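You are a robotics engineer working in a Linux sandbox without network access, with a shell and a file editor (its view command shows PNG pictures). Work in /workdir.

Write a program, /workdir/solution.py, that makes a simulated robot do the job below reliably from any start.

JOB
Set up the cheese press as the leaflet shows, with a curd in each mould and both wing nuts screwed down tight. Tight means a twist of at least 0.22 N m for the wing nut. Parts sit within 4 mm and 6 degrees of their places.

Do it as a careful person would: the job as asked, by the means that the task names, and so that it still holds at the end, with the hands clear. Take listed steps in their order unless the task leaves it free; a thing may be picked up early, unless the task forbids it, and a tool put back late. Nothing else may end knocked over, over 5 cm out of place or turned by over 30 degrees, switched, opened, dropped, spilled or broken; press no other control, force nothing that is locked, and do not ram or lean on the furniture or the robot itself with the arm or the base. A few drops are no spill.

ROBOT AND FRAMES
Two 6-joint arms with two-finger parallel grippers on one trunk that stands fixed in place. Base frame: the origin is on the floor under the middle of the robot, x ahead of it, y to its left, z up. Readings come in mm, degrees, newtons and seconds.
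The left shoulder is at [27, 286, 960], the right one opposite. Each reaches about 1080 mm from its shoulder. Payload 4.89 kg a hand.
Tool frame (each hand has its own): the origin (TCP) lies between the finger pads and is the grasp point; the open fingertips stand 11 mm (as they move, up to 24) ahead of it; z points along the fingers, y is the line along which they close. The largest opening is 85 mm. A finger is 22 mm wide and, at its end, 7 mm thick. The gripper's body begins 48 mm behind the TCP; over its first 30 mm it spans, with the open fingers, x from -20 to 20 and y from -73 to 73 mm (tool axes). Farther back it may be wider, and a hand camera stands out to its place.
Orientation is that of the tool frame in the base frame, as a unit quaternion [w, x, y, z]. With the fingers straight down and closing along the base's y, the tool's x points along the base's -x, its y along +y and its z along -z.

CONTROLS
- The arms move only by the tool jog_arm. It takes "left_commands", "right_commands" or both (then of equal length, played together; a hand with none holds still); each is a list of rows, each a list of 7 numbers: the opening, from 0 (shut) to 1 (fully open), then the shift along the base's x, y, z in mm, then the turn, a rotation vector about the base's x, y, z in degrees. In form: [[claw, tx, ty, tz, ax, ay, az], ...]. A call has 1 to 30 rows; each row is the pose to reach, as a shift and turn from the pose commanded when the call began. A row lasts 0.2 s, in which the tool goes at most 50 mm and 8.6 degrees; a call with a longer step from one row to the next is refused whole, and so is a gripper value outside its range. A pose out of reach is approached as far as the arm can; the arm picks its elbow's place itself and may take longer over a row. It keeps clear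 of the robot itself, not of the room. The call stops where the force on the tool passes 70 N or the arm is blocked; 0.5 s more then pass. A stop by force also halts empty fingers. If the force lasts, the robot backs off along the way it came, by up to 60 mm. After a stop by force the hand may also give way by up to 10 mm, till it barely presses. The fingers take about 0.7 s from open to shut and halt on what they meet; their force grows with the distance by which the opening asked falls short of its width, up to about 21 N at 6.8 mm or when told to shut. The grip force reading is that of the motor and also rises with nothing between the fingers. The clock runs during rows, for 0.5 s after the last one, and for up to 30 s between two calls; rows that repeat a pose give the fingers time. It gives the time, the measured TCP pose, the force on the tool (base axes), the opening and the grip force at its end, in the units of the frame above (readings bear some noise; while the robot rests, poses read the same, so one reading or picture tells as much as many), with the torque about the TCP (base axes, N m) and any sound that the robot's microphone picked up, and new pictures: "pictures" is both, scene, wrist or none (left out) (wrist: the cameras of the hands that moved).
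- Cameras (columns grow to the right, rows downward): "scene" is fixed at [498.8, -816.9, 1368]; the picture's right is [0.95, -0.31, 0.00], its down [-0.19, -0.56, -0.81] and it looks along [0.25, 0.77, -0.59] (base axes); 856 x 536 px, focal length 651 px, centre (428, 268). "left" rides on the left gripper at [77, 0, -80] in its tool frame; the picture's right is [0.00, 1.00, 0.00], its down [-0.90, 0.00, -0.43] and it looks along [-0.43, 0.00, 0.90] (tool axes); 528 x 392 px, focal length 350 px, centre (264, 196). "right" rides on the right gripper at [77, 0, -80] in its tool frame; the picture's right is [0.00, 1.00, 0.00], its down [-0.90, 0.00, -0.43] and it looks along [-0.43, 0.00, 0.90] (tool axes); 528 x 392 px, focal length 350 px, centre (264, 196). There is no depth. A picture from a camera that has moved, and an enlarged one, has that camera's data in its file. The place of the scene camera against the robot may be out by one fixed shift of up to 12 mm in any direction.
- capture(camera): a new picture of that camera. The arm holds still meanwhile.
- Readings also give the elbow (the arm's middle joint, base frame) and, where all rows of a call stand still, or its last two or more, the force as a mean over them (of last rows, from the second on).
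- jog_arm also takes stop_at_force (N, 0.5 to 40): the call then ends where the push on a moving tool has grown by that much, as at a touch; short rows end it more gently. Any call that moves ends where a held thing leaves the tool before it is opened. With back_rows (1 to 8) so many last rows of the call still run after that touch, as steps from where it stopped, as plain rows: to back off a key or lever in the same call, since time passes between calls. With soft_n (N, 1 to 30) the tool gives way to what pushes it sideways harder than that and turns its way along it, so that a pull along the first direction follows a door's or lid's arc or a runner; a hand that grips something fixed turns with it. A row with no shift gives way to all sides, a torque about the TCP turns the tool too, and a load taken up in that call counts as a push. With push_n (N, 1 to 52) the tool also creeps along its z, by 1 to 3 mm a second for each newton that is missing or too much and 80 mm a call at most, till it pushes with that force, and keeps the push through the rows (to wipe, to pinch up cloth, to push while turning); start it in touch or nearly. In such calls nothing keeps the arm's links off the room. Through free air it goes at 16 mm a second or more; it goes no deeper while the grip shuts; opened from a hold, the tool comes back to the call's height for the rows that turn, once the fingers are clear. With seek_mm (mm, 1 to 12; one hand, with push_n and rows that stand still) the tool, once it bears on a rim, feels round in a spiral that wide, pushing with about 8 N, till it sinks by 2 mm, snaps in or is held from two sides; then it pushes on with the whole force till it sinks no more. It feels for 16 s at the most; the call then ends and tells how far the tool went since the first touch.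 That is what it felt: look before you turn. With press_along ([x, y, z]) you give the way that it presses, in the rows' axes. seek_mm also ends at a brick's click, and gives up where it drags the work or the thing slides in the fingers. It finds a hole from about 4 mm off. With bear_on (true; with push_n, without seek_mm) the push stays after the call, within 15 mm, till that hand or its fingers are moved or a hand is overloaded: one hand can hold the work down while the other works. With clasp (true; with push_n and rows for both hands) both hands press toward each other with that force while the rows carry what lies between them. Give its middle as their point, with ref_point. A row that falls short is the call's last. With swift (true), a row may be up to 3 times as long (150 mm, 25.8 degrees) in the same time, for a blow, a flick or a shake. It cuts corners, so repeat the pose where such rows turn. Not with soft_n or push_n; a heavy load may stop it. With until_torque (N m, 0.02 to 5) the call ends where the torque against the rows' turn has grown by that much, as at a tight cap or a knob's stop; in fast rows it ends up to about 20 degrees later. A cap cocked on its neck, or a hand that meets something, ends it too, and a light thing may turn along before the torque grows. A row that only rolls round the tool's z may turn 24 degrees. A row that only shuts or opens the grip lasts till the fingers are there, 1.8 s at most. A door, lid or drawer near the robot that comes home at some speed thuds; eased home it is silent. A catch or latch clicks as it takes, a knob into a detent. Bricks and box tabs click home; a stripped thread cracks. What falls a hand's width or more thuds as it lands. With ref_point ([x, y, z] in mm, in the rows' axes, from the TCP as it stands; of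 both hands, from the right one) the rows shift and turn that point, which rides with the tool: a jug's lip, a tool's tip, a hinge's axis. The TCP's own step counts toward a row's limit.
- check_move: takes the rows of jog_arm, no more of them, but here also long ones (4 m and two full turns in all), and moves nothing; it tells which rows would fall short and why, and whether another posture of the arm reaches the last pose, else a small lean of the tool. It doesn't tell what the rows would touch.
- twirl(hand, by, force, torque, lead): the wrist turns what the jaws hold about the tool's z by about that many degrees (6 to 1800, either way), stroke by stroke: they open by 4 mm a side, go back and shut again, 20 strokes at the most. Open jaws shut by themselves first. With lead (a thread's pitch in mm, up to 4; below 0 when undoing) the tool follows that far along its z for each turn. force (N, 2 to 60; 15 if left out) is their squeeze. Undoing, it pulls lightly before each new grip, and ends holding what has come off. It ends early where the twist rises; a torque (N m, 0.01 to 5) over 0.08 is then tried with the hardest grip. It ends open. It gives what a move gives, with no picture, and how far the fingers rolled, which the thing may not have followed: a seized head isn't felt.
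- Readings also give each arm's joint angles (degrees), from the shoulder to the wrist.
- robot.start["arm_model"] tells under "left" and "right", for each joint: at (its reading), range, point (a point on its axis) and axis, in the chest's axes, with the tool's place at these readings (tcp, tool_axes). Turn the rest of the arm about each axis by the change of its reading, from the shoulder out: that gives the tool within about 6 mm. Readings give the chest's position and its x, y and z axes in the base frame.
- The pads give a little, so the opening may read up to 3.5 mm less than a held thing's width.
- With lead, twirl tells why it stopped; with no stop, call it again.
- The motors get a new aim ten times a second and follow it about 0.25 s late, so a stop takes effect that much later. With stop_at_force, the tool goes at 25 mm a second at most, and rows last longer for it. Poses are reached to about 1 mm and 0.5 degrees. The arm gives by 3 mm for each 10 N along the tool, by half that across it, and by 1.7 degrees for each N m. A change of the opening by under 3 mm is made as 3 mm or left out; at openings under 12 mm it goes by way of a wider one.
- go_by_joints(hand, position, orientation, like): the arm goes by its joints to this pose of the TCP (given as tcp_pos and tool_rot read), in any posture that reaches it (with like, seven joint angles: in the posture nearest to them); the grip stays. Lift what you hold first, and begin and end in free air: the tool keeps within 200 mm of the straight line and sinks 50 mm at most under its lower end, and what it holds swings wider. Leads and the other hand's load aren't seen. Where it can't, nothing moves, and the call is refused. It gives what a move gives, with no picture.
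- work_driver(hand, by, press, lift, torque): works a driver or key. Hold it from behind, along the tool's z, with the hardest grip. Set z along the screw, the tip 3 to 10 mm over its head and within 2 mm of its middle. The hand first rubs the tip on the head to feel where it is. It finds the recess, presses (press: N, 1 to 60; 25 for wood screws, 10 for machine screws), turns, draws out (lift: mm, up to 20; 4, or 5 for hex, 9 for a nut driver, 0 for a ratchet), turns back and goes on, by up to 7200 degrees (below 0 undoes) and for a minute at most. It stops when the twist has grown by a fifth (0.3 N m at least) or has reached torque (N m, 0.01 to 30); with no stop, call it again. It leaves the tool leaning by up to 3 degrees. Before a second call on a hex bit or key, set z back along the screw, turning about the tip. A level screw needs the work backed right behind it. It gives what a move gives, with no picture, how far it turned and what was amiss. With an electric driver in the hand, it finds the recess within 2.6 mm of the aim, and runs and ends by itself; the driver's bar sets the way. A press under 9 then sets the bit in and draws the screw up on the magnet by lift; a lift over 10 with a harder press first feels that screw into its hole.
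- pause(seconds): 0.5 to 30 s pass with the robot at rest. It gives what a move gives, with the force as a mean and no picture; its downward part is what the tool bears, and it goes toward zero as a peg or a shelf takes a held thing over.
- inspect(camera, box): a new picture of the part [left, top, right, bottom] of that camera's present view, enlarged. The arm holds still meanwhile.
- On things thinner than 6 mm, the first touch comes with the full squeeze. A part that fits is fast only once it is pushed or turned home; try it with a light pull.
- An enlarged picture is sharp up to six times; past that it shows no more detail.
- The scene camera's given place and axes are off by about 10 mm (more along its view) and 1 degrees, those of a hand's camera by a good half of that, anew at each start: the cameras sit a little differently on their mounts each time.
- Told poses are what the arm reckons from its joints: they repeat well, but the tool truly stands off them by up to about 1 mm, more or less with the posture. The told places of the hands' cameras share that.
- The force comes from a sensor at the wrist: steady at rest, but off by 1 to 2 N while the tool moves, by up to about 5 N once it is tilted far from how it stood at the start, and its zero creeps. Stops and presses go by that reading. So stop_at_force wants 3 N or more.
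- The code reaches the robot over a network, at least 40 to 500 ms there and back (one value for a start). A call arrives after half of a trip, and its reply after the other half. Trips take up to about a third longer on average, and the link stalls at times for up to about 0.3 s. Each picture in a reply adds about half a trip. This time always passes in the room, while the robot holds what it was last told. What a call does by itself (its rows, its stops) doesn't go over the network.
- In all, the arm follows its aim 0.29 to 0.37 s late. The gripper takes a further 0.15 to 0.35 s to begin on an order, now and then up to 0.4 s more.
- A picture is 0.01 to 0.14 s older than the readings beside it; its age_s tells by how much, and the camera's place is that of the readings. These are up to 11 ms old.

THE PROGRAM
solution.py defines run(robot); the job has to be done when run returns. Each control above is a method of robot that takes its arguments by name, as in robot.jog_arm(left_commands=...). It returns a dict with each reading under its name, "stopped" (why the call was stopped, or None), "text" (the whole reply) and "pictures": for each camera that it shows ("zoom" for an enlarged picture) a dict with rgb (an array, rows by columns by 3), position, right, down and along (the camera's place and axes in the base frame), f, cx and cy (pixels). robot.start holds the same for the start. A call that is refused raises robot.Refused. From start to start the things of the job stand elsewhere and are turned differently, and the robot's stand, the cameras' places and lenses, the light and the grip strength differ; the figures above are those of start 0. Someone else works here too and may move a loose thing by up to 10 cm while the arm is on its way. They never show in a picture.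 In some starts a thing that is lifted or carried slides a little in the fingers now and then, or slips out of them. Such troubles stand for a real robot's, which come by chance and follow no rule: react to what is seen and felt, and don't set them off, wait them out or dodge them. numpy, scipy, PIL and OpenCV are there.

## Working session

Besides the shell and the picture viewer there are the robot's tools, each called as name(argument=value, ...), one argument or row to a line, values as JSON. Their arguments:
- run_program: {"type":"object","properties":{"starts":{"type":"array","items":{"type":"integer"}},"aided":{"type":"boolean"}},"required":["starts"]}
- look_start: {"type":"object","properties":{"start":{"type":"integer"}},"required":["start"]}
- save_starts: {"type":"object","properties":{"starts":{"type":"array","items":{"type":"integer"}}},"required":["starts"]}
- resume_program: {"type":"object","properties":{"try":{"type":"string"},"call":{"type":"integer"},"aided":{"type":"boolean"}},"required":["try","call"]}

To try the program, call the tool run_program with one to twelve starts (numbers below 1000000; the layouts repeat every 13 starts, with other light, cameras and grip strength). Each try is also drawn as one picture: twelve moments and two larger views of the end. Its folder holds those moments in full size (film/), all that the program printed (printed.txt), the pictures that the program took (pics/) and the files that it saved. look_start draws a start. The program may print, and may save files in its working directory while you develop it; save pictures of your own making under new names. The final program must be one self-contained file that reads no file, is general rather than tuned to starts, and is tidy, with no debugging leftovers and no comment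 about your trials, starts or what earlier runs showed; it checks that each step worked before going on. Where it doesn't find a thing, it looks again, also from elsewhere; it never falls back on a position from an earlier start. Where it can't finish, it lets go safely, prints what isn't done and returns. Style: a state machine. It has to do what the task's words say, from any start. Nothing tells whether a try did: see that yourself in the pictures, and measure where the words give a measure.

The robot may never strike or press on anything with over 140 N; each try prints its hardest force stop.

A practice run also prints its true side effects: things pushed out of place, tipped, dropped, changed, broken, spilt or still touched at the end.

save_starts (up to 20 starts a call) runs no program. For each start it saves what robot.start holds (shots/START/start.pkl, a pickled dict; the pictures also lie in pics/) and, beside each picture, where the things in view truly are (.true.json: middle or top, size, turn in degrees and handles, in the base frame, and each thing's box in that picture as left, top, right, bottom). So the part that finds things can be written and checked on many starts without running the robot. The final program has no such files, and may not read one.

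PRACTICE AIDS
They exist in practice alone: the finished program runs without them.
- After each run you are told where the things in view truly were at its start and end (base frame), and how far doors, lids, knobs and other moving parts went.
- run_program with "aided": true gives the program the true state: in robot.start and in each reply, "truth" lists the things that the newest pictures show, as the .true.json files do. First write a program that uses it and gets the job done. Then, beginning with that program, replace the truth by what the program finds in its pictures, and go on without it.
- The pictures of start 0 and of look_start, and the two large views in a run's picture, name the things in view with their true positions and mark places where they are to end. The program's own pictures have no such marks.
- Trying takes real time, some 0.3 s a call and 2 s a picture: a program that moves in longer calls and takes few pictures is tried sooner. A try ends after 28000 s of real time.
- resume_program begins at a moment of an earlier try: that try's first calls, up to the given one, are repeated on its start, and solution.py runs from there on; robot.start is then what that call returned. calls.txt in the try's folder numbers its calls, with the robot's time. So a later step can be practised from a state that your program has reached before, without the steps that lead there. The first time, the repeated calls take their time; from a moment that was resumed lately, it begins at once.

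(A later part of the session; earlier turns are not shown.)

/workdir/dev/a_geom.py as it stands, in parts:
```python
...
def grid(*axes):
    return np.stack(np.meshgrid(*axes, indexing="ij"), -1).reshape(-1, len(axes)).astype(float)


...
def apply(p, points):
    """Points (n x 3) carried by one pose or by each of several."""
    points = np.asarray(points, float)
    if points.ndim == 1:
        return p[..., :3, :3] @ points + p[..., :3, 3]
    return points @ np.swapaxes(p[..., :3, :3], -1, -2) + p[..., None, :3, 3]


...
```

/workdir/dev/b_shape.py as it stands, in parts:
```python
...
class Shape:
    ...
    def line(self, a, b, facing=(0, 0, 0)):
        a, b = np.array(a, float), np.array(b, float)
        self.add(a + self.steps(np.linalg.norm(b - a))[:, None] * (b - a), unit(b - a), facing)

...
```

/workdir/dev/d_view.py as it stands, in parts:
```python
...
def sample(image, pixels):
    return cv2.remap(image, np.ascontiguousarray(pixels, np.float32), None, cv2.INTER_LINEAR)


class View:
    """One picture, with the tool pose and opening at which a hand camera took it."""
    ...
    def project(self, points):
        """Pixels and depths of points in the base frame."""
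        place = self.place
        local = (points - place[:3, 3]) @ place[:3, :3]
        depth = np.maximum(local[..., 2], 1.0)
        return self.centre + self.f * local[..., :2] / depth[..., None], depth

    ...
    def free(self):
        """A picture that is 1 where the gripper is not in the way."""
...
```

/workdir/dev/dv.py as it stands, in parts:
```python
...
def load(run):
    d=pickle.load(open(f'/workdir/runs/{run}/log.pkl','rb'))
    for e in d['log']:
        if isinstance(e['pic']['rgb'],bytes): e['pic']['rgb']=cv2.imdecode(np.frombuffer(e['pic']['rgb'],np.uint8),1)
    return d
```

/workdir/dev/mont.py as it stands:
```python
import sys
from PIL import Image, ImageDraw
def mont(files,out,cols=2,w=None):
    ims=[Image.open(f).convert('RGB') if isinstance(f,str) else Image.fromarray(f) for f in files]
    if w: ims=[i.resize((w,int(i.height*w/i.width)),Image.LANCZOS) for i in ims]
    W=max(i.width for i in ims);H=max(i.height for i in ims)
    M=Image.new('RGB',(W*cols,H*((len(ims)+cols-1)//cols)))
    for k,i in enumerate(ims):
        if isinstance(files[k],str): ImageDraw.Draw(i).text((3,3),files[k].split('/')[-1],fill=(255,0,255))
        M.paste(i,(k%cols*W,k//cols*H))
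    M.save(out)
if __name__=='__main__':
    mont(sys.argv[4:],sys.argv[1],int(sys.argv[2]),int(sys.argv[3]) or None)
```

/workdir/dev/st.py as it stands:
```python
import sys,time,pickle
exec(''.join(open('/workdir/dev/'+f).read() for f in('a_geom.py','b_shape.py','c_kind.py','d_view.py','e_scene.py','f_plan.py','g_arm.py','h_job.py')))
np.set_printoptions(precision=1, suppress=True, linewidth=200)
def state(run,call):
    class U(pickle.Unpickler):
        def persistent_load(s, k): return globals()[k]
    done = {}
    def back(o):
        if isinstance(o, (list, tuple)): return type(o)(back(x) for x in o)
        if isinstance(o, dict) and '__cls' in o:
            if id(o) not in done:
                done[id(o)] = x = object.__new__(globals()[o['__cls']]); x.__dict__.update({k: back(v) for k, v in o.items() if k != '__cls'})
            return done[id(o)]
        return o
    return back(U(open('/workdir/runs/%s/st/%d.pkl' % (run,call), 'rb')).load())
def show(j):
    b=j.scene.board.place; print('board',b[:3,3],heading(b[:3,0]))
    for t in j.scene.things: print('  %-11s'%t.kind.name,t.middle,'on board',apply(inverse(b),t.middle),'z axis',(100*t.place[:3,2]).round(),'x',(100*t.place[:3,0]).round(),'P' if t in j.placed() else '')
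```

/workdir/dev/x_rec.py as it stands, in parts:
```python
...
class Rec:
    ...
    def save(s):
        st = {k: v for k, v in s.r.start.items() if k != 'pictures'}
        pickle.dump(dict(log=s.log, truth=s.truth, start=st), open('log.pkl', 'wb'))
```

```bash
cd /workdir/runs; sl(){ awk -F'[[ ]' -v a=$2 -v b=$3 '$2>=a && $2<=b' $1/log.txt | cut -c1-${4:-175}; }; sl 024_start15 68 132 | grep -vE 'fit#.* base'; echo; sl 024_start19 64 86 | grep -vE 'xxx'
```

```text
[68 174s] CARRY pan [950.  321.6 748.1]
[69 174s]    held#12 pan 0.50 [ 0.2 -0.  -0.3] [-0.2  1.7 -0.1] SLID 0.74 [-2.6  0.1  3.5] [-0.2  2.  -0.3] ERR [-0.5 -3.2 -4.4] tilt 1
[71 185s] FIT_IN pan [949.5 318.8 768.6]
[73 185s]    held#14 pan 0.67 [ 0.1  0.1 -0.1] [-0.2  0.3 -0.2] | 0.63 [-7.4  0.1  8.1] [ 0.1 -6.6 -0.5] ERR [ 2.6  2.4 -4.7] tilt 4
[75 190s]    feel left 3.4 [0.8 1.5 0.5]
[76 192s]    fingers 24 23.6 N 0.1 Tz 0.01 [0.8 1.2 0.2]
[77 194s] CHECK_FITTED pan [757.6  35.7 777.5]
[78 194s]    fit#15 pan 0.56/0.58 moved [ 0.3 -0.4 -0. ] 0.1 tilt 0.1 z 28.0 ERR [ 2.8  1.3 -3.5] tilt 5
[82 202s]    fit#16 pan 0.86/0.88 moved [-2.9 -1.1  2.2] 4.9 tilt 4.9 z 30.3 ERR [-0.3  0.5 -1.3] tilt 5
[82 202s] LOCATE mould [808.7 220.5 770.3]
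[84 206s]    fit#17 mould 0.85/0.87 moved [-0.3  0.1  0.2] 0.0 tilt 0.0 z 0.4 ERR [-0.6 -0.4 -0.5] tilt 0
[84 206s] TAKE mould [808.4 220.6 770.5]
[84 206s]    grasp left lean 0 cost 0.0 [808.4 220.6 798.7] 51.0 65.0 0 release lean 0 [770.9   7.3 830.3]
[86 211s]    fit#18 mould 0.90/0.91 moved [0.5 0.6 0. ] 0.0 tilt 0.0 z 0.4 ERR [-0.1  0.1 -0.5] tilt 0
[86 211s]    fit#19 mould 0.80/0.81 moved [ 0.2  0.2 -0.3] 0.0 tilt 0.0 z 0.1 ERR [-0.4 -0.2 -0.9] tilt 0
[87 216s]    feel left None [1.1 0.3 1.2]
[88 218s]    fingers 0 50.9 N 26.0 Tz 0.00 [1.3 0.2 1.1]
[89 220s] CARRY mould [808.6 220.8 770.1]
[90 220s]    held#20 mould 0.82 [ 0.3 -0.1 -0. ] [-0.  -0.4 -0. ] | 0.85 [ 0.7 -0.  -0.6] [-0.1 -0.5 -0. ] ERR [-0.2  0.1 -1. ] tilt 0
[92 230s] FIT_IN mould [808.8 221.1 795. ]
[94 230s]    held#22 mould 0.83 [ 0.2 -0.  -0.1] [-0.1 -0.6 -0. ] | 0.85 [ 0.7 -0.  -0.5] [-0.1 -0.3 -0. ] ERR [-0.4  1.  -0.8] tilt 1
[94 230s]    fit#23 pan 0.71/0.87 moved [ 1.1  0.9 -0. ] 0.0 tilt 0.0 z 28.1 ERR [ 0.6  0.9 -3.5] tilt 5
[96 235s]    feel left 7.2 [ 1.2 -0.4  0.7]
[96 235s] ** The mould stuck 4.2 mm over its seat.
[100 238s]    held#25 mould 0.81 [ 0.2 -0.  -0.1] [-0.1 -0.5 -0. ] | 0.84 [ 0.8 -0.  -0.5] [-0.1 -0.1 -0. ] ERR [ 0.1  0.5 -0.8] tilt 1
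[100 238s]    fit#26 pan 0.69/0.79 moved [ 2.6 -2.7  0. ] 1.4 tilt 0.0 z 28.1 ERR [ 3.3 -1.5 -3.5] tilt 5
[102 243s]    feel left 7.1 [ 1.7 -0.1  0.7]
[102 243s] ** The mould stuck 4.1 mm over its seat.
[106 246s]    held#28 mould 0.81 [ 0.2 -0.1 -0.1] [ 0.  -0.4  0. ] | 0.84 [ 0.7 -0.  -0.5] [-0.2 -0.2 -0. ] ERR [-0.2  1.1 -1.4] tilt 0
[106 246s]    fit#29 pan 0.72/0.88 moved [ 0.7 -0.8  0. ] 1.1 tilt 0.0 z 28.1 ERR [ 2.9 -1.5 -2.5] tilt 5
[108 250s]    feel left 17.7 [1.  0.2 1.1]
[108 250s] ** The mould stuck 14.7 mm over its seat.
[112 253s]    held#31 mould 0.80 [ 0.2 -0.1 -0.1] [ 0.1  0.  -0. ] | 0.84 [ 0.9 -0.  -0.5] [-0.2  0.5  0. ] ERR [ 0.3  1.3 -0.6] tilt 1
[112 253s]    fit#32 pan 0.60/0.86 moved [-0.1  0.4  0. ] 0.0 tilt 0.0 z 28.1 ERR [ 2.9 -1.1 -2.5] tilt 5
[114 257s]    feel left 16.1 [ 1.   1.7 -0.1]
[114 257s] ** The mould stuck 13.1 mm over its seat.
[118 260s]    held#34 mould 0.78 [ 0.2 -0.1 -0.1] [ 0.   0.1 -0. ] | 0.81 [ 0.8 -0.  -0.5] [-0.1  0.3  0. ] ERR [-0.5  1.2 -1.1] tilt 0
[118 260s]    fit#35 pan 0.70/0.85 moved [ 0.1 -0.2 -0. ] 0.2 tilt 0.0 z 28.1 ERR [ 3.  -1.1 -2.5] tilt 5
[120 264s]    feel left 16.6 [0.4 0.5 0. ]
[120 264s] ** The mould stuck 13.6 mm over its seat.
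[124 268s]    held#37 mould 0.78 [ 0.2 -0.1 -0.1] [ 0.1  0.1 -0. ] | 0.83 [ 0.9  0.  -0.6] [-0.2  0.6  0. ] ERR [ 0.2  0.8 -1.1] tilt 1
[124 268s]    fit#38 pan 0.58/0.83 moved [0. 0. 0.] 0.0 tilt 0.0 z 28.1 ERR [ 3.  -1.4 -2.5] tilt 5
[126 273s]    feel left 2.8 [1.1 0.8 0.5]
[127 275s]    fingers 65 64.8 N 0.0 Tz 0.02 [ 0.9  0.3 -0.1]
[128 277s] CHECK_FITTED mould [775.6   7.4 802.1]
[129 277s]    fit#39 mould 0.81/0.85 moved [ 0.  -0.3  0.1] 0.2 tilt 0.2 z 32.2 ERR [-0.4  0.2 -0.8] tilt 0
[129 277s] LOCATE mould [730.7 297.4 770.4]
[131 282s]    fit#40 mould 0.88/0.90 moved [0.2 0.4 0.1] 0.0 tilt 0.0 z 0.5 ERR [-0.1  0.9 -0.5] tilt 0
[131 282s] TAKE mould [730.9 297.9 770.5]
[131 282s]    grasp left lean 0 cost 0.0 [730.9 297.9 798.7] 51.0 65.0 0 release lean 0 [742.5  58.4 830.3]

[64 159s] CARRY pan [1001.6   91.   747.4]
[65 159s]    held#10 pan 0.79 [-0.4 -0.  -0.7] [ 0.  -0.4 -0.1] | 0.66 [ 1.5 -0.  17.1] [ 0.2 23.9 -0.2] ERR [-2.3 -0.2  0.6] tilt 19
[67 170s] FIT_IN pan [1001.7   90.8  772.6]
[68 170s]    fit#11 base 0.45/0.59 moved [0.8 1.1 0. ] 0.3 tilt 0.1 z -0.1 ERR [ 1.  -0.1 -1. ] tilt 0
[69 170s]    held#12 pan 0.70 [ 0.1  0.  -0.1] [-0.1  1.1  0.1] | 0.76 [ 5.   0.  13.7] [-0.1 23.8  0.1] ERR [-2.2  0.2 -0.5] tilt 0
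[71 174s]    feel left 6.6 [-0.4 -0.4  0.1]
[71 174s] ** The pan stuck 3.6 mm over its seat.
[74 176s]    fit#13 base 0.44/0.58 moved [-0.2  0.1 -0. ] 0.1 tilt 0.1 z -0.1 ERR [ 0.8 -0.  -1. ] tilt 0
[75 176s]    held#14 pan 0.68 [ 0.2  0.  -0. ] [-0.   1.2  0.2] | 0.73 [3.4 0.  8.9] [-0.2 16.   0.2] ERR [-1.9  0.3 -1.3] tilt 2
[77 180s]    feel left 6.4 [-0.2 -0.7  0.8]
[77 180s] ** The pan stuck 3.4 mm over its seat.
[80 183s]    fit#15 base 0.45/0.58 moved [0.2 0.1 0. ] 0.0 tilt 0.1 z -0.1 ERR [ 1.  0. -1.] tilt 0
[81 183s]    held#16 pan 0.68 [0.2 0.1 0. ] [-0.2  0.9  0.2] | 0.73 [3.  0.  8.6] [-0.  15.7  0. ] ERR [-1.4  0.3 -1.4] tilt 2
[83 187s]    feel left 3.5 [ 0.1 -0.7  1. ]
[84 188s]    fingers 24 23.1 N 0.1 Tz 0.08 [ 0.1 -0.5  0.7]
[85 190s] CHECK_FITTED pan [755.7 -97.9 777.1]
[86 190s]    fit#17 pan 0.65/0.88 moved [ 1.1 -0.8  0.6] 0.1 tilt 0.1 z 28.4 ERR [-0.3  0.4 -0.3] tilt 0
[86 190s] LOCATE mould [856.2 148.3 770.1]
```

```bash
cd /workdir/runs; sl(){ awk -F'[[ ]' -v a=$2 -v b=$3 '$2>=a && $2<=b' $1/log.txt | cut -c1-${4:-175}; }; sl 024_start15 57 68;  sl 024_start19 54 64; python3 ../dev/mont.py /tmp/m.png 3 500 024_start15/ov/{011,012,014}.jpg 024_start19/ov/{009,010,012}.jpg; grep -h "held#.* pan" 02[24]_start*/log.txt | cut -c1-170 | awk '{$1="";$2="";print}' | grep -E 'SLID|pan 0\.[0-6]'
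```

```text
[57 146s]    fit#7 pan 0.65/0.69 moved [-0.   0.2  0.6] 2.5 tilt 10.9 z -0.3 ERR [-5.2  1.7 -0. ] tilt 9
[57 146s] TAKE pan [945.8 322.7 749. ]
[57 146s]    grasp left lean 3 cost 5.5 [945.8 324.  773.3] 9.6 23.6 0 release lean 0 [757.5  35.7 801.9]
[59 151s]    fit#8 pan 0.85/0.88 moved [ 4.3 -0.7 -0.7] 1.7 tilt 9.2 z -1.1 ERR [-0.9  1.  -0.7] tilt 9
[59 151s] LOCATE pan [950.1 322.  748.3]
[63 159s]    fit#9 pan 0.89/0.90 moved [-0.1 -0.4 -0.3] 0.3 tilt 9.2 z -1.3 ERR [-0.9  0.6 -1. ] tilt 9
[63 159s] TAKE pan [950.1 321.6 748. ]
[63 159s]    grasp left lean 4 cost 5.6 [949.3 322.9 772.3] 9.6 23.6 0 release lean 0 [757.5  35.7 801.9]
[65 165s]    fit#10 pan 0.85/0.88 moved [-0.1  0.2  0.4] 0.2 tilt 9.2 z -1.0 ERR [-1.   0.9 -0.6] tilt 9
[65 165s]    fit#11 pan 0.88/0.89 moved [-0.1  0.   0.1] 0.0 tilt 9.2 z -1.3 ERR [-1.   0.6 -0.9] tilt 9
[66 170s]    feel left None [1.3 1.2 0.6]
[67 172s]    fingers 0 10.3 N 25.7 Tz 0.01 [1.1 0.1 2.6]
[68 174s] CARRY pan [950.  321.6 748.1]
[54 133s]    fit#6 base 0.76/0.78 moved [-0.9  0.8 -1.1] 0.1 tilt 0.1 z -0.1 ERR [ 0.2 -1.2 -1. ] tilt 0
[54 133s] LOCATE pan [1001.8   91.2  746.9]
[59 148s]    fit#7 pan 0.74/0.76 moved [-0.1 -0.2  0.6] 0.8 tilt 19.7 z -1.2 ERR [ 0.7  1.  -0.5] tilt 20
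[59 148s] TAKE pan [1001.7   91.   747.5]
[59 148s]    grasp left lean 20 cost 4.5 [993.   91.3 773.7] 9.6 23.6 0 release lean 40 [739.1 -99.4 798.8]
[61 152s]    fit#8 pan 0.66/0.87 moved [-0.6 -0.2  0.2] 0.4 tilt 20.1 z -1.0 ERR [ 0.1  0.8 -0.2] tilt 20
[61 152s]    fit#9 pan 0.71/0.78 moved [-0.1 -0.  -0.1] 0.3 tilt 20.0 z -1.3 ERR [ 0.6  1.  -0.6] tilt 20
[62 156s]    feel left None [ 0.6 -0.6  1.5]
[63 157s]    fingers 0 10.1 N 32.0 Tz 0.08 [ 0.9 -0.5  1.7]
[64 159s] CARRY pan [1001.6   91.   747.4]
  held#10 pan 0.55 [-0. 0. 0.3] [ 0.1 -0.3 -0. ] | 0.52 [-6.7 0. 9.8] [-0.1 -8.1 0. ] ERR [ 1.1 -1. 1.5] tilt 5
  held#12 pan 0.57 [-0. 0.1 0.3] [-0. -0.3 -0.1] | 0.49 [-6. -0. 9.1] [-0.1 -9. 0.2] ERR [ 0.2 -0.1 1.5] tilt 7
  held#12 pan 0.50 [ 0.2 -0. -0.3] [-0.2 1.7 -0.1] SLID 0.74 [-2.6 0.1 3.5] [-0.2 2. -0.3] ERR [-0.5 -3.2 -4.4] tilt 1
  held#14 pan 0.67 [ 0.1 0.1 -0.1] [-0.2 0.3 -0.2] | 0.63 [-7.4 0.1 8.1] [ 0.1 -6.6 -0.5] ERR [ 2.6 2.4 -4.7] tilt 4
  held#14 pan 0.58 [0. 0. 1.6] [-0. -0.7 -0.1] SLID 0.90 [0.5 0. 5.2] [ 0. -0.2 0.1] ERR [ 0.6 0.3 -0.3] tilt 0
  held#14 pan 0.68 [ 0.2 0. -0. ] [-0. 1.2 0.2] | 0.73 [3.4 0. 8.9] [-0.2 16. 0.2] ERR [-1.9 0.3 -1.3] tilt 2
  held#16 pan 0.68 [0.2 0.1 0. ] [-0.2 0.9 0.2] | 0.73 [3. 0. 8.6] [-0. 15.7 0. ] ERR [-1.4 0.3 -1.4] tilt 2
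```

View /tmp/m.png

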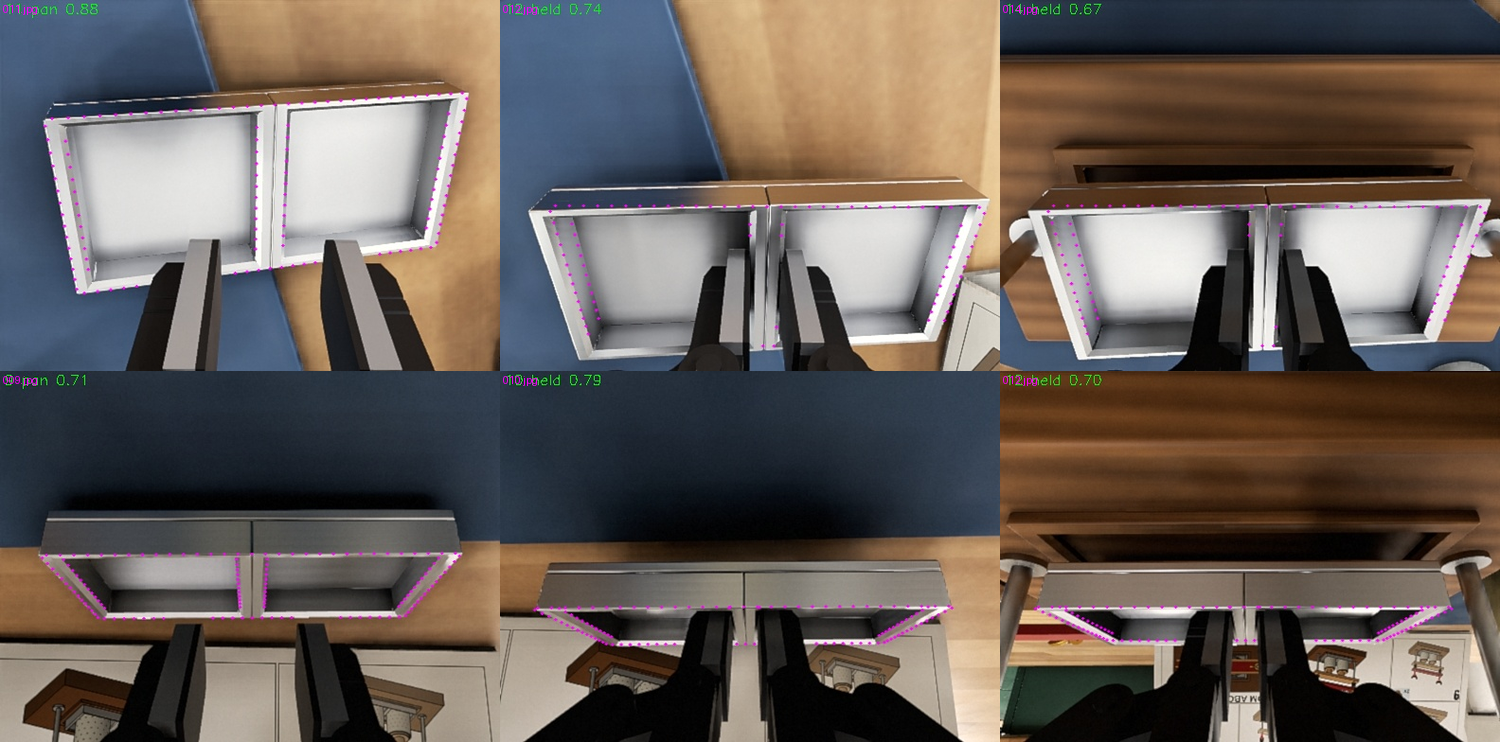

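```bash
cd /workdir/runs; grep -h -A1 CHECK_FITTED 024_start*/log.txt | grep 'fit#' | sed -E 's/.*fit#[0-9]+ ([a-z ]+) [0-9.]+\/([0-9.]+) .*/\1:\2/' | sort | awk -F: '{a[$1]=a[$1]" "$2} END{for(k in a) print k, a[k]}' | sed 's/ 0\./ /g'; sl(){ awk -F'[[ ]' -v a=$2 -v b=$3 '$2>=a && $2<=b' $1/log.txt | cut -c1-${4:-175}; }; sl 024_start17 218 290 | grep -v 'fit#.* base' | grep -v 'search [^s]'; sl 024_start17 410 470 | grep -v 'fit#.* base' | grep -v 'search [^s]' | head -24
```

```text
pan  58 78 81 82 84 85 85 86 87 88 88 88
curd  56 73 76 79 80 81 82 83 84 84 84 85 85 86 88 88 89 89 89 89 90 91 92 93
wing nut  70 72 72 73 73 74 74 75 77 78 79 79 79 80 80 81 84
mould  82 83 85 85 86 86 87 88 89 89 90 90 90 91 91 91 91 93 93 94 94 95 95 96
wooden bar  76 86 91 91 92 92 93 94 94 95 95
follower  75 77 79 79 80 80 80 80 80 81 82 82 83 84 84 84 84 86 86 87 87 88 89 89
spring  68 70 73 73 74 76 77 78 78 79 81 81 82 82 82 82 84 84 84 87 88 88
red bar  84 86 89 89 90 91 91 92 93 93 93
[218 465s] CHECK_FITTED spring [756.5  47.6 888.4]
[219 465s]    fit#77 spring 0.54/0.76 moved [-0.2 -0.6  0. ] 0.1 tilt 0.1 z 132.3 ERR [ 0.3 -1.  -0.6] tilt 0
[219 465s] LOCATE spring [ 608.1 -330.3  738.2]
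[223 474s]    fit#78 spring 0.20/0.32 moved [ 1.6  6.4 -0.2] 9.6 tilt 77.0 z -7.0 ERR [-146.4 -371.9 -151. ] tilt 0
[223 474s] ** The spring is not where it was.
[223 474s] LOOK_NEARBY spring [ 608.1 -330.3  738.2]
[229 483s]    search spring 1 T 3s []
[229 483s] REVIEW spring [ 608.1 -330.3  738.2]
[261 540s]    search spring 1  2s [('0.46', [1021.0, -194.0, 739.0], 88)]
[261 540s] LOCATE spring [1020.6 -194.1  738.8]
[265 562s]    fit#81 spring 0.47/0.59 moved [-0.7  0.2  1.2] 0.9 tilt 88.3 z -2.1 ERR [-1.1 -0.9 -0. ] tilt 90
[265 562s] TAKE spring [1019.9 -193.9  740. ]
[265 562s]    grasp right lean 22 cost 2.8 [1013.5 -193.8  760.3] 19.4 33.4 1 release lean 20 [ 767.3 -350.2  771.8]
[267 564s]    fit#82 spring 0.57/0.71 moved [0.6 0.2 0.8] 0.4 tilt 88.7 z -1.2 ERR [-0.6 -0.7  0.8] tilt 90
[267 564s]    fit#83 spring 0.50/0.61 moved [-0.   0.   1.2] 0.8 tilt 87.9 z -1.1 ERR [-1.1 -0.8  1.1] tilt 90
[268 568s]    feel left None [ 0.4  0.1 -0.6]
[269 569s]    fingers 0 20.1 N 23.0 Tz 0.04 [ 0.7  0.  -0.8]
[270 571s] CARRY spring [1019.9 -193.8  741.1]
[271 571s]    held#84 spring 0.67 [ 0.1 -0.   0.2] [0.  0.6 0.1] | 0.58 [ 7.8  0.1 -9.3] [ 0.1 25.8  0.1] ERR [-0.7 -0.5  1.5] tilt 90
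[271 571s] SET_ASIDE spring [1020.3 -193.5  765.5]
[274 579s]    held#85 spring 0.71 [0.  0.  0.1] [-0.   0.1 -0. ] | 0.60 [ 1.2  0.1 -0.6] [-0.  -1.9 -0.1] ERR [ 1.5 -0.1  1.3] tilt 91
[275 581s]    feel left 9.4 [ 0.2 -1.8 -0.2]
[276 582s]    fingers 33 33.3 N 0.0 Tz -0.06 [-0.4 -1.9 -0.6]
[277 584s] CHECK_SET_DOWN spring [ 762.7 -353.9  752.8]
[279 586s]    fit#86 spring 0.41/0.56 moved [ 0.4 -0.5  0. ] 2.5 tilt 87.6 z 10.4 ERR [ 2.  -0.5  0.7] tilt 90
[279 586s] ** The spring is not where it was.
[279 586s] LOOK_NEARBY spring [ 762.6 -354.   752.7]
[285 596s]    search spring 1 T 1s [('0.47', [616.0, -241.0, 744.0], 53)]
[285 596s] LOCATE spring [ 616.2 -241.2  743.9]
[289 604s]    fit#87 spring 0.02/0.11 moved [-0.9  0.  -0.3] 1.6 tilt 52.6 z -6.8 ERR [-145.8  112.8   -8.4] tilt 90
[289 604s] ** The spring is not where it was.
[289 604s] LOOK_NEARBY spring [ 616.2 -241.2  743.9]
[417 862s]    search spring 1  2s [('0.48', [608.0, -315.0, 739.0], 85)]
[417 862s] LOCATE spring [ 608.  -315.2  738.6]
[422 886s]    fit#97 spring 0.20/0.31 moved [ 1.1 -1.5 -0.7] 4.5 tilt 80.6 z -6.2 ERR [-151.9   37.3  -14.1] tilt 90
[422 886s] ** The spring is not where it was.
[422 886s] LOOK_NEARBY spring [ 608.  -315.2  738.6]
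[428 895s]    search spring 1 T 2s [('0.44', [761.0, -355.0, 752.0], 93)]
[428 895s] LOCATE spring [ 761.5 -354.8  751.9]
[432 903s]    fit#98 spring 0.47/0.59 moved [ 1.1  0.5 -0.4] 3.5 tilt 89.6 z 9.7 ERR [ 1.5 -0.3 -0.5] tilt 90
[432 903s] TAKE spring [ 762.5 -354.3  751.5]
[432 903s]    grasp right lean 30 cost 2.8 [ 752.4 -360.2  769.2] 19.4 33.4 1 release lean 60 [ 768.3 -369.6  766.4]
[434 908s]    fit#99 spring 0.64/0.71 moved [-0.6 -0.2  1. ] 0.4 tilt 89.5 z 10.7 ERR [ 0.9 -0.5  0.5] tilt 90
[434 908s]    fit#100 spring 0.50/0.62 moved [-0.2 -0.1  0.4] 2.5 tilt 87.3 z 9.5 ERR [ 1.3 -0.4 -0.1] tilt 90
[435 912s]    feel left None [-0.1  1.1 -0.5]
[436 913s]    fingers 0 20.1 N 22.7 Tz -0.02 [ 0.   0.8 -0.9]
[437 915s] CARRY spring [ 762.3 -354.4  751.9]
[438 915s]    held#101 spring 0.72 [ 0.2 -0.   0.3] [0.  0.9 0.1] | 0.60 [ 5.4  0.2 -7. ] [0.  9.6 0. ] ERR [ 1.5 -0.7 -0.1] tilt 90
[438 915s] SET_ASIDE spring [ 762.5 -354.7  775.9]
[440 922s]    held#102 spring 0.66 [-0.1  0.1 -0. ] [ 0.  -1.4  0. ] | 0.70 [-2.9 -0.2  2.8] [ 0.  -1.6  0. ] ERR [ 0.6 -0.2 -0.6] tilt 1
[441 924s]    feel left 9.8 [0.8 2.5 0.3]
[442 926s]    fingers 33 33.3 N 0.0 Tz -0.13 [ 0.9  2.1 -0.2]
[443 927s] CHECK_SET_DOWN spring [ 762.6 -353.1  756.7]
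[445 930s]    fit#103 spring 0.74/0.76 moved [ 0.1 -1.6 -0. ] 0.0 tilt 0.0 z 0.3 ERR [ 0.3 -2.  -0.6] tilt 0
[445 930s] LOCATE spring [ 762.3 -355.   756.4]
[447 932s]    fit#104 spring 0.74/0.76 moved [-0.1  0.5 -0. ] 0.0 tilt 0.0 z 0.3 ERR [ 0.2 -1.6 -0.6] tilt 0
```

```bash
cd /workdir/runs; python3 ../dev/mont.py /tmp/m.png 4 380 024_start17/ov/{078,081,082,086,098,099,103,087}.jpg; ls 024_start17/pics | sed -n '1,6p;200,204p'; ls 024_start17/pics | wc -l
```

```text
000_left.json
000_left.png
000_right.json
000_right.png
000_scene.json
000_scene.png
296_right.png
298_right.json
298_right.png
301_zoom.json
301_zoom.png
456
```

View /tmp/m.png

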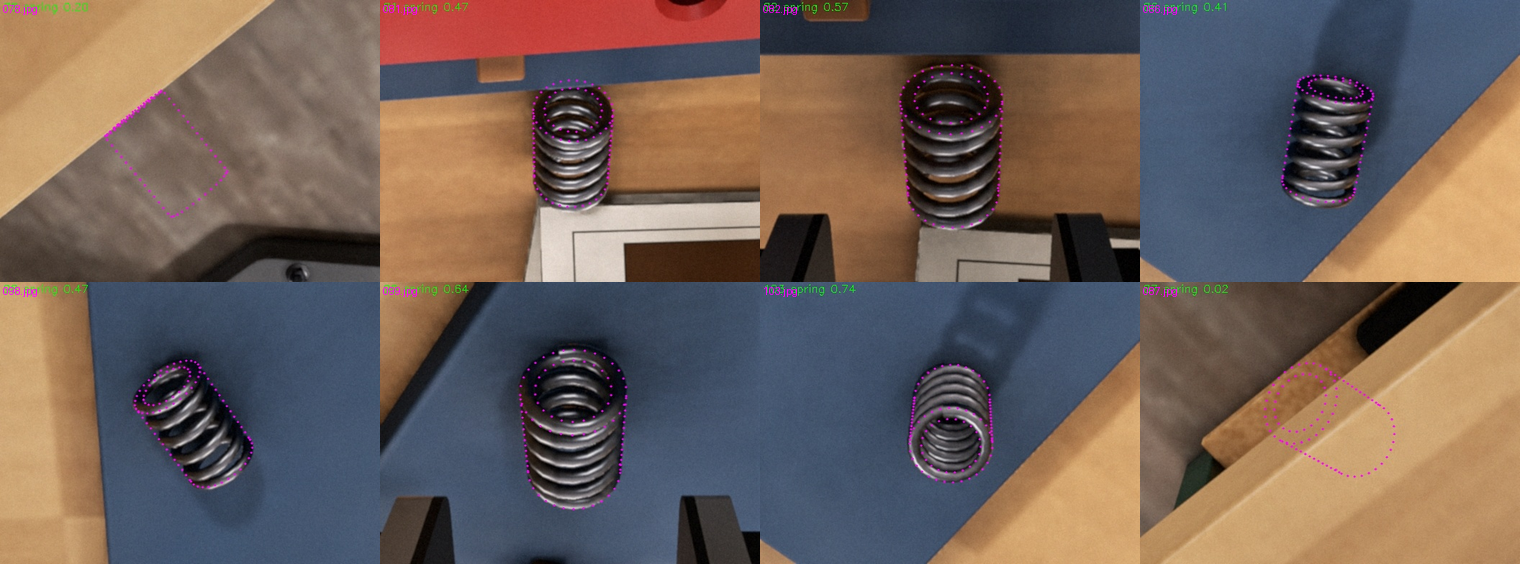

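```bash
cd /workdir/dev; cat > pv.py <<'E'
exec(open('/workdir/dev/st.py').read())
import json,glob,os
from PIL import Image
def views_of(run,j,a,b):
    out=[]
    for f in sorted(glob.glob('/workdir/runs/%s/pics/*.json'%run)):
        n,name=os.path.basename(f)[:-5].split('_')
        if not a<=int(n)<=b or name=='scene' or 'true' in f: continue
        d=json.load(open(f)); d['rgb']=np.array(Image.open(f[:-4]+'png').convert('RGB'))
        arm=j.arms[0] if name=='left' else j.arms[1] if name=='right' else None
        if arm is None: arm=j.arms[int(d['position'][1]<0)] if 'camera' not in d else j.arms[d['camera']=='right']
        out.append(View(d,arm.camera,85))
    return out
def first_state(run): return state(run,min(int(f[:-4]) for f in os.listdir('/workdir/runs/%s/st'%run)))
E
cat ../runs/024_start17/pics/301_zoom.json; echo; cat > /tmp/a.py <<'E'
exec(open('/workdir/dev/pv.py').read())
ims=[]
for s in (17,18,14,22,15,25):
    run='024_start%d'%s; j=first_state(run); V=views_of(run,j,1,34)
    xs,ys=np.arange(-520,520,2.),np.arange(-330,330,2.)
    P=apply(j.scene.board.place,grid(xs,ys,[0])); acc=[]
    for v in V:
        px=np.resize(v.project(P)[0],(len(P)//500+1,500,2)); fr=sample(v.free(),px).ravel()[:len(P)]; c=sample(v.rgb,px).reshape(-1,3)[:len(P)].astype(float); c[fr<.9]=np.nan; acc.append(c)
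    im=np.nan_to_num(np.nanmedian(acc,0)).reshape(len(xs),len(ys),3).transpose(1,0,2)[::-1].astype(np.uint8).copy()
    for y in (-200,-250): cv2.line(im,(0,int((330-y)/2)),(30,int((330-y)/2)),(0,255,0))
    ims.append(im)
Image.fromarray(np.vstack([np.hstack(ims[:3]),np.hstack(ims[3:])])).save('/tmp/m.png')
E
OMP_NUM_THREADS=1 python3 /tmp/a.py 2>&1 | tail -3
```

```text
{"position": [959.9, -326.9, 965.0], "right": [-0.9264, -0.1604, -0.3407], "down": [-0.3031, 0.8544, 0.422], "along": [0.2234, 0.4943, -0.8401], "f": 1579.2, "cx": 300.0, "cy": 238.8, "age_s": 0.041}
/tmp/a.py:9: RuntimeWarning: All-NaN slice encountered
  im=np.nan_to_num(np.nanmedian(acc,0)).reshape(len(xs),len(ys),3).transpose(1,0,2)[::-1].astype(np.uint8).copy()
```

View /tmp/m.png

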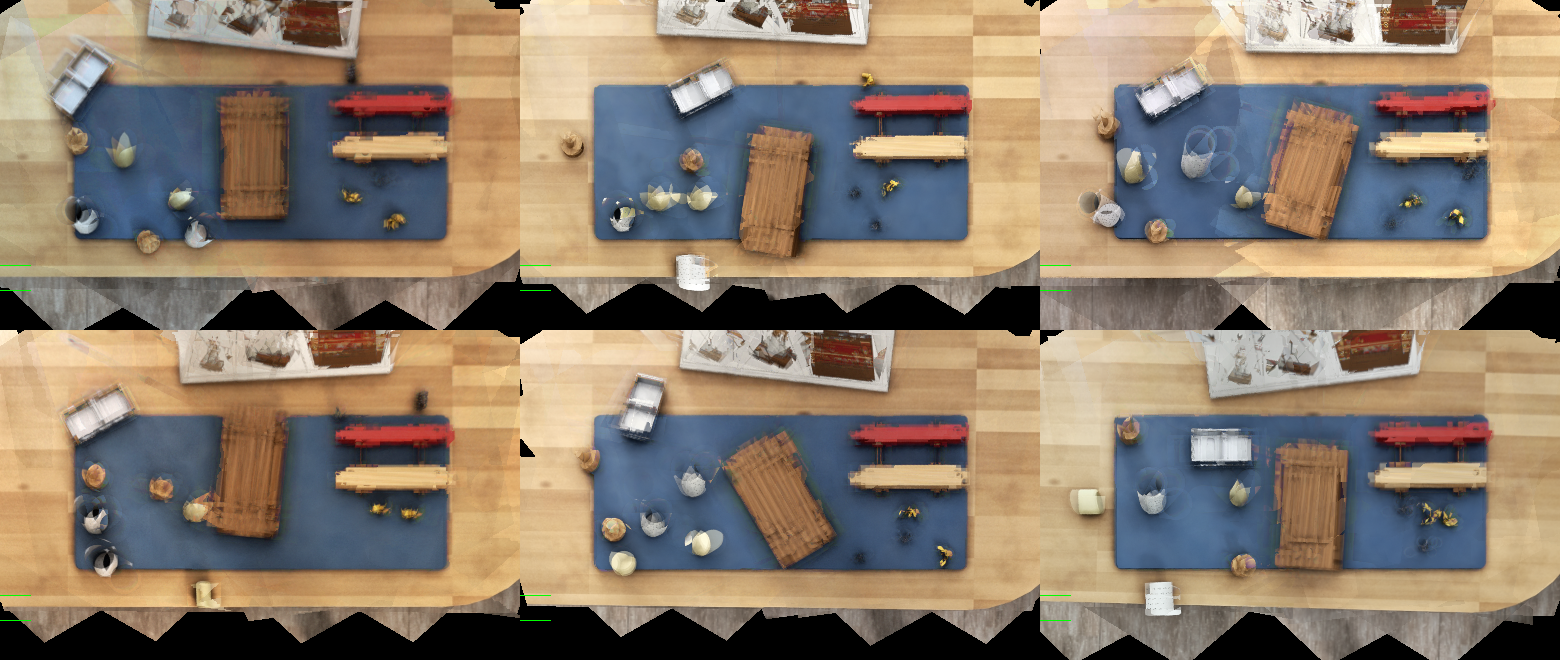

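```bash
cd /workdir/runs; sl(){ awk -F'[[ ]' -v a=$2 -v b=$3 '$2>=a && $2<=b' $1/log.txt | cut -c1-${4:-175}; }; sl 024_start18 318 360 | grep -vE 'LOCATE|TAKE|CARRY'; echo; sl 024_start19 306 346 | grep -vE 'LOCATE|TAKE|CARRY'; for d in 024_start*; do echo -n "$d "; grep -A1 'CHECK_SET_DOWN wing' $d/log.txt | grep fit# | awk '{printf "%s ", $NF}'; echo; done
```

```text
[320 755s]    fit#107 wing nut 0.81/0.84 moved [ 0.7 -0.2  0.3] 0.8 tilt 90.2 z 9.6 ERR [ 0.3 -0.7 -1.6] tilt 90
[320 755s]    grasp right lean 19 cost 3.5 [ 743.6 -226.5  772. ] 24.0 38.0 2 release lean 28 [ 684.7 -254.6  774.5]
[323 767s]    fit#108 wing nut 0.90/0.93 moved [-0.2  0.   0.1] 1.0 tilt 89.2 z 9.5 ERR [ 0.1 -0.6 -1.5] tilt 90
[323 767s]    fit#109 wing nut 0.84/0.86 moved [-0.1  0.   0.1] 0.3 tilt 89.9 z 9.6 ERR [ 0.2 -0.6 -1.5] tilt 90
[324 771s]    feel left None [-0.2 -0.3  0.4]
[325 773s]    fingers 0 23.8 N 33.0 Tz 0.01 [ 0.2 -0.2  0.3]
[327 775s]    held#110 wing nut 0.84 [0.1 0.5 0. ] [-0.5 -0.3 -1.7] | 0.87 [ 2.5  0.4 -3.1] [-0.1  1.8 -2. ] ERR [-0.2 -0.5 -2.5] tilt 89
[327 775s] SET_ASIDE wing nut [ 740.8 -223.5  773.5]
[329 778s]    held#111 wing nut 0.86 [ 0.1  0.5 -0.1] [-0.1 -0.3 -2.4] | 0.91 [ 2.9  0.4 -3.5] [-0.   1.8 -2.1] ERR [ 0.2  0.4 -1.7] tilt 119
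[330 781s]    feel left 13.2 [ 0.1 -1.5  1. ]
[331 783s]    fingers 38 38.2 N 0.1 Tz 0.07 [ 0.3 -1.6  2.6]
[332 784s] CHECK_SET_DOWN wing nut [ 692.  -242.1  752.8]
[334 787s]    fit#112 wing nut 0.34/0.36 moved [ 7.5 -1.2 -0. ] 27.5 tilt 119.3 z 18.6 ERR [ 4.3 -4.3  1.6] tilt 90
[334 787s] ** The wing nut is not where it was.
[334 787s] LOOK_NEARBY wing nut [ 691.8 -242.2  752.7]
[340 798s]    search wing nut 1 T 3s [('0.78', [695.0, -240.0, 750.0], 91)]
[344 809s]    fit#113 wing nut 0.80/0.82 moved [-0.2  0.   0. ] 1.2 tilt 90.3 z 10.2 ERR [-0.4 -0.6 -1. ] tilt 90
[344 809s]    grasp right lean 19 cost 3.4 [ 695.3 -243.3  772.6] 24.0 38.0 2 release lean 28 [ 684.7 -254.6  774.5]
[347 822s]    fit#114 wing nut 0.89/0.92 moved [ 0.3 -0.1  0.1] 0.7 tilt 89.6 z 10.1 ERR [-0.1 -0.7 -0.9] tilt 90
[347 822s]    fit#115 wing nut 0.81/0.82 moved [ 0.1  0.  -0.1] 0.4 tilt 90.4 z 10.1 ERR [-0.3 -0.6 -1.1] tilt 90
[348 826s]    feel left None [-0.2  0.   0.6]
[349 828s]    fingers 0 23.8 N 32.8 Tz 0.02 [ 0.  -0.3  0.6]
[351 830s]    held#116 wing nut 0.89 [0.1 0.5 0.2] [-0.  -0.4 -2.5] | 0.92 [ 2.1  0.4 -2.2] [-0.2  1.2 -2. ] ERR [-0.  -0.6 -1.4] tilt 89
[351 830s] SET_ASIDE wing nut [ 694.  -239.6  774.6]
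[353 833s]    held#117 wing nut 0.87 [0.1 0.4 0.3] [-0.2 -0.2 -2.1] | 0.86 [0.  0.5 0.4] [-0.3 -0.2 -1.9] ERR [ 0.   0.3 -1.3] tilt 118
[354 835s]    feel left 12.9 [ 0.2 -1.2  1.5]
[355 837s]    fingers 38 38.9 N 0.0 Tz 0.04 [-0.3 -1.   2.9]
[356 839s] CHECK_SET_DOWN wing nut [ 692.2 -241.7  752.5]
[358 841s]    fit#118 wing nut 0.27/0.34 moved [ 1.3 -1.5 -0.2] 3.0 tilt 121.5 z 18.4 ERR [-1.8 -5.2  1.1] tilt 90
[358 841s] ** The wing nut is not where it was.
[358 841s] LOOK_NEARBY wing nut [ 692.  -241.7  752.3]

[308 671s]    fit#112 wing nut 0.77/0.83 moved [-3.6 -1.3  1.2] 19.9 tilt 90.3 z 9.4 ERR [-0.7 -0.6 -0.5] tilt 90
[308 671s]    grasp right lean 20 cost 3.5 [ 789.4 -400.5  773.2] 24.0 38.0 2 release lean 28 [ 734.4 -410.   775.8]
[310 678s]    fit#113 wing nut 0.72/0.92 moved [ 0.3 -0.3 -0.1] 0.9 tilt 89.7 z 9.2 ERR [-0.5 -0.9 -0.6] tilt 90
[310 678s]    fit#114 wing nut 0.73/0.82 moved [ 0.1 -0.  -0.2] 1.1 tilt 91.0 z 9.4 ERR [-0.6 -0.7 -0.7] tilt 90
[311 682s]    feel left None [-0.8  0.4  0.4]
[312 684s]    fingers 0 23.4 N 31.6 Tz -0.02 [-1.   0.5  0.2]
[314 686s]    held#115 wing nut 0.87 [0.1 0.5 0. ] [ 0.9 -0.8 -2.1] | 0.87 [-0.4  0.5  0.6] [ 0.8 -1.1 -2. ] ERR [-0.9 -1.1 -0.5] tilt 90
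[314 686s] SET_ASIDE wing nut [ 786.1 -402.1  774.5]
[317 695s]    held#116 wing nut 0.86 [ 0.   0.4 -0.3] [ 0.8 -0.5 -2.3] | 0.86 [ 2.7  0.4 -3.4] [ 0.8  1.2 -2.1] ERR [ 0.3 -1.1  0.1] tilt 118
[318 698s]    feel left 12.0 [-0.8  0.6  1. ]
[319 699s]    fingers 38 38.1 N 0.0 Tz -0.05 [-0.7  1.1  2.3]
[320 701s] CHECK_SET_DOWN wing nut [ 742.3 -397.3  752.9]
[322 704s]    fit#117 wing nut 0.35/0.37 moved [ 8.3  0.4 -0.1] 26.3 tilt 119.4 z 17.4 ERR [ 4.3 -4.   1.7] tilt 90
[322 704s] ** The wing nut is not where it was.
[322 704s] LOOK_NEARBY wing nut [ 742.1 -397.3  752.8]
[328 714s]    search wing nut 1 T 3s [('0.77', [746.0, -394.0, 750.0], 90)]
[332 722s]    fit#118 wing nut 0.78/0.81 moved [ 0.2 -0.2 -0.2] 0.5 tilt 89.7 z 8.7 ERR [ 0.2 -0.9 -1.1] tilt 90
[332 722s]    grasp right lean 19 cost 3.6 [ 747.3 -397.8  772.5] 24.0 38.0 2 release lean 28 [ 734.4 -410.   775.8]
[334 729s]    fit#119 wing nut 0.87/0.89 moved [-0.4 -0.2 -0. ] 0.6 tilt 89.5 z 8.6 ERR [-0.2 -1.1 -1.1] tilt 90
[334 729s]    fit#120 wing nut 0.77/0.79 moved [-0.3  0.   0.1] 1.4 tilt 88.5 z 8.5 ERR [-0.1 -0.9 -1. ] tilt 90
[335 733s]    feel left None [-0.1 -0.4  0.2]
[336 735s]    fingers 0 23.4 N 31.8 Tz 0.02 [ 0.  -0.1  0.2]
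[338 737s]    held#121 wing nut 0.85 [0.  0.5 0.2] [ 0.8  1.2 -2.4] | 0.88 [ 2.   0.4 -1.7] [ 0.8  1.3 -2.3] ERR [-0.9 -0.  -1.8] tilt 89
[338 737s] SET_ASIDE wing nut [ 745.1 -394.   774.2]
[340 740s]    held#122 wing nut 0.86 [0.1 0.5 0.4] [ 0.9  0.1 -2.5] | 0.86 [ 1.4  0.4 -1.1] [ 0.8  0.8 -2.2] ERR [ 0.9 -0.2 -1.3] tilt 118
[341 742s]    feel left 11.7 [-0.7  0.8  0.6]
[342 744s]    fingers 38 38.1 N 0.0 Tz -0.03 [-0.7  0.8  1.9]
[343 746s] CHECK_SET_DOWN wing nut [ 727.6 -397.6  752.6]
[345 748s]    fit#123 wing nut 0.31/0.33 moved [7.1 1.3 0.1] 23.6 tilt 119.3 z 17.3 ERR [ 3.4 -2.3  1.6] tilt 90
[345 748s] ** The wing nut is not where it was.
[345 748s] LOOK_NEARBY wing nut [ 727.3 -397.6  752.5]
024_start14 120 120 0 0 
024_start15 90 120 0 120 120 0 
024_start16 90 120 0 120 0 
024_start17 90 120 90 
024_start18 90 90 90 90 90 90 90 90 
024_start19 90 90 0 90 90 90 90 90 
024_start20 120 90 120 0 0 
024_start21 
024_start22 90 90 90 90 90 120 0 
024_start23 0 90 120 0 
024_start24 120 0 0 
024_start25 90 120 120 0 0 
```

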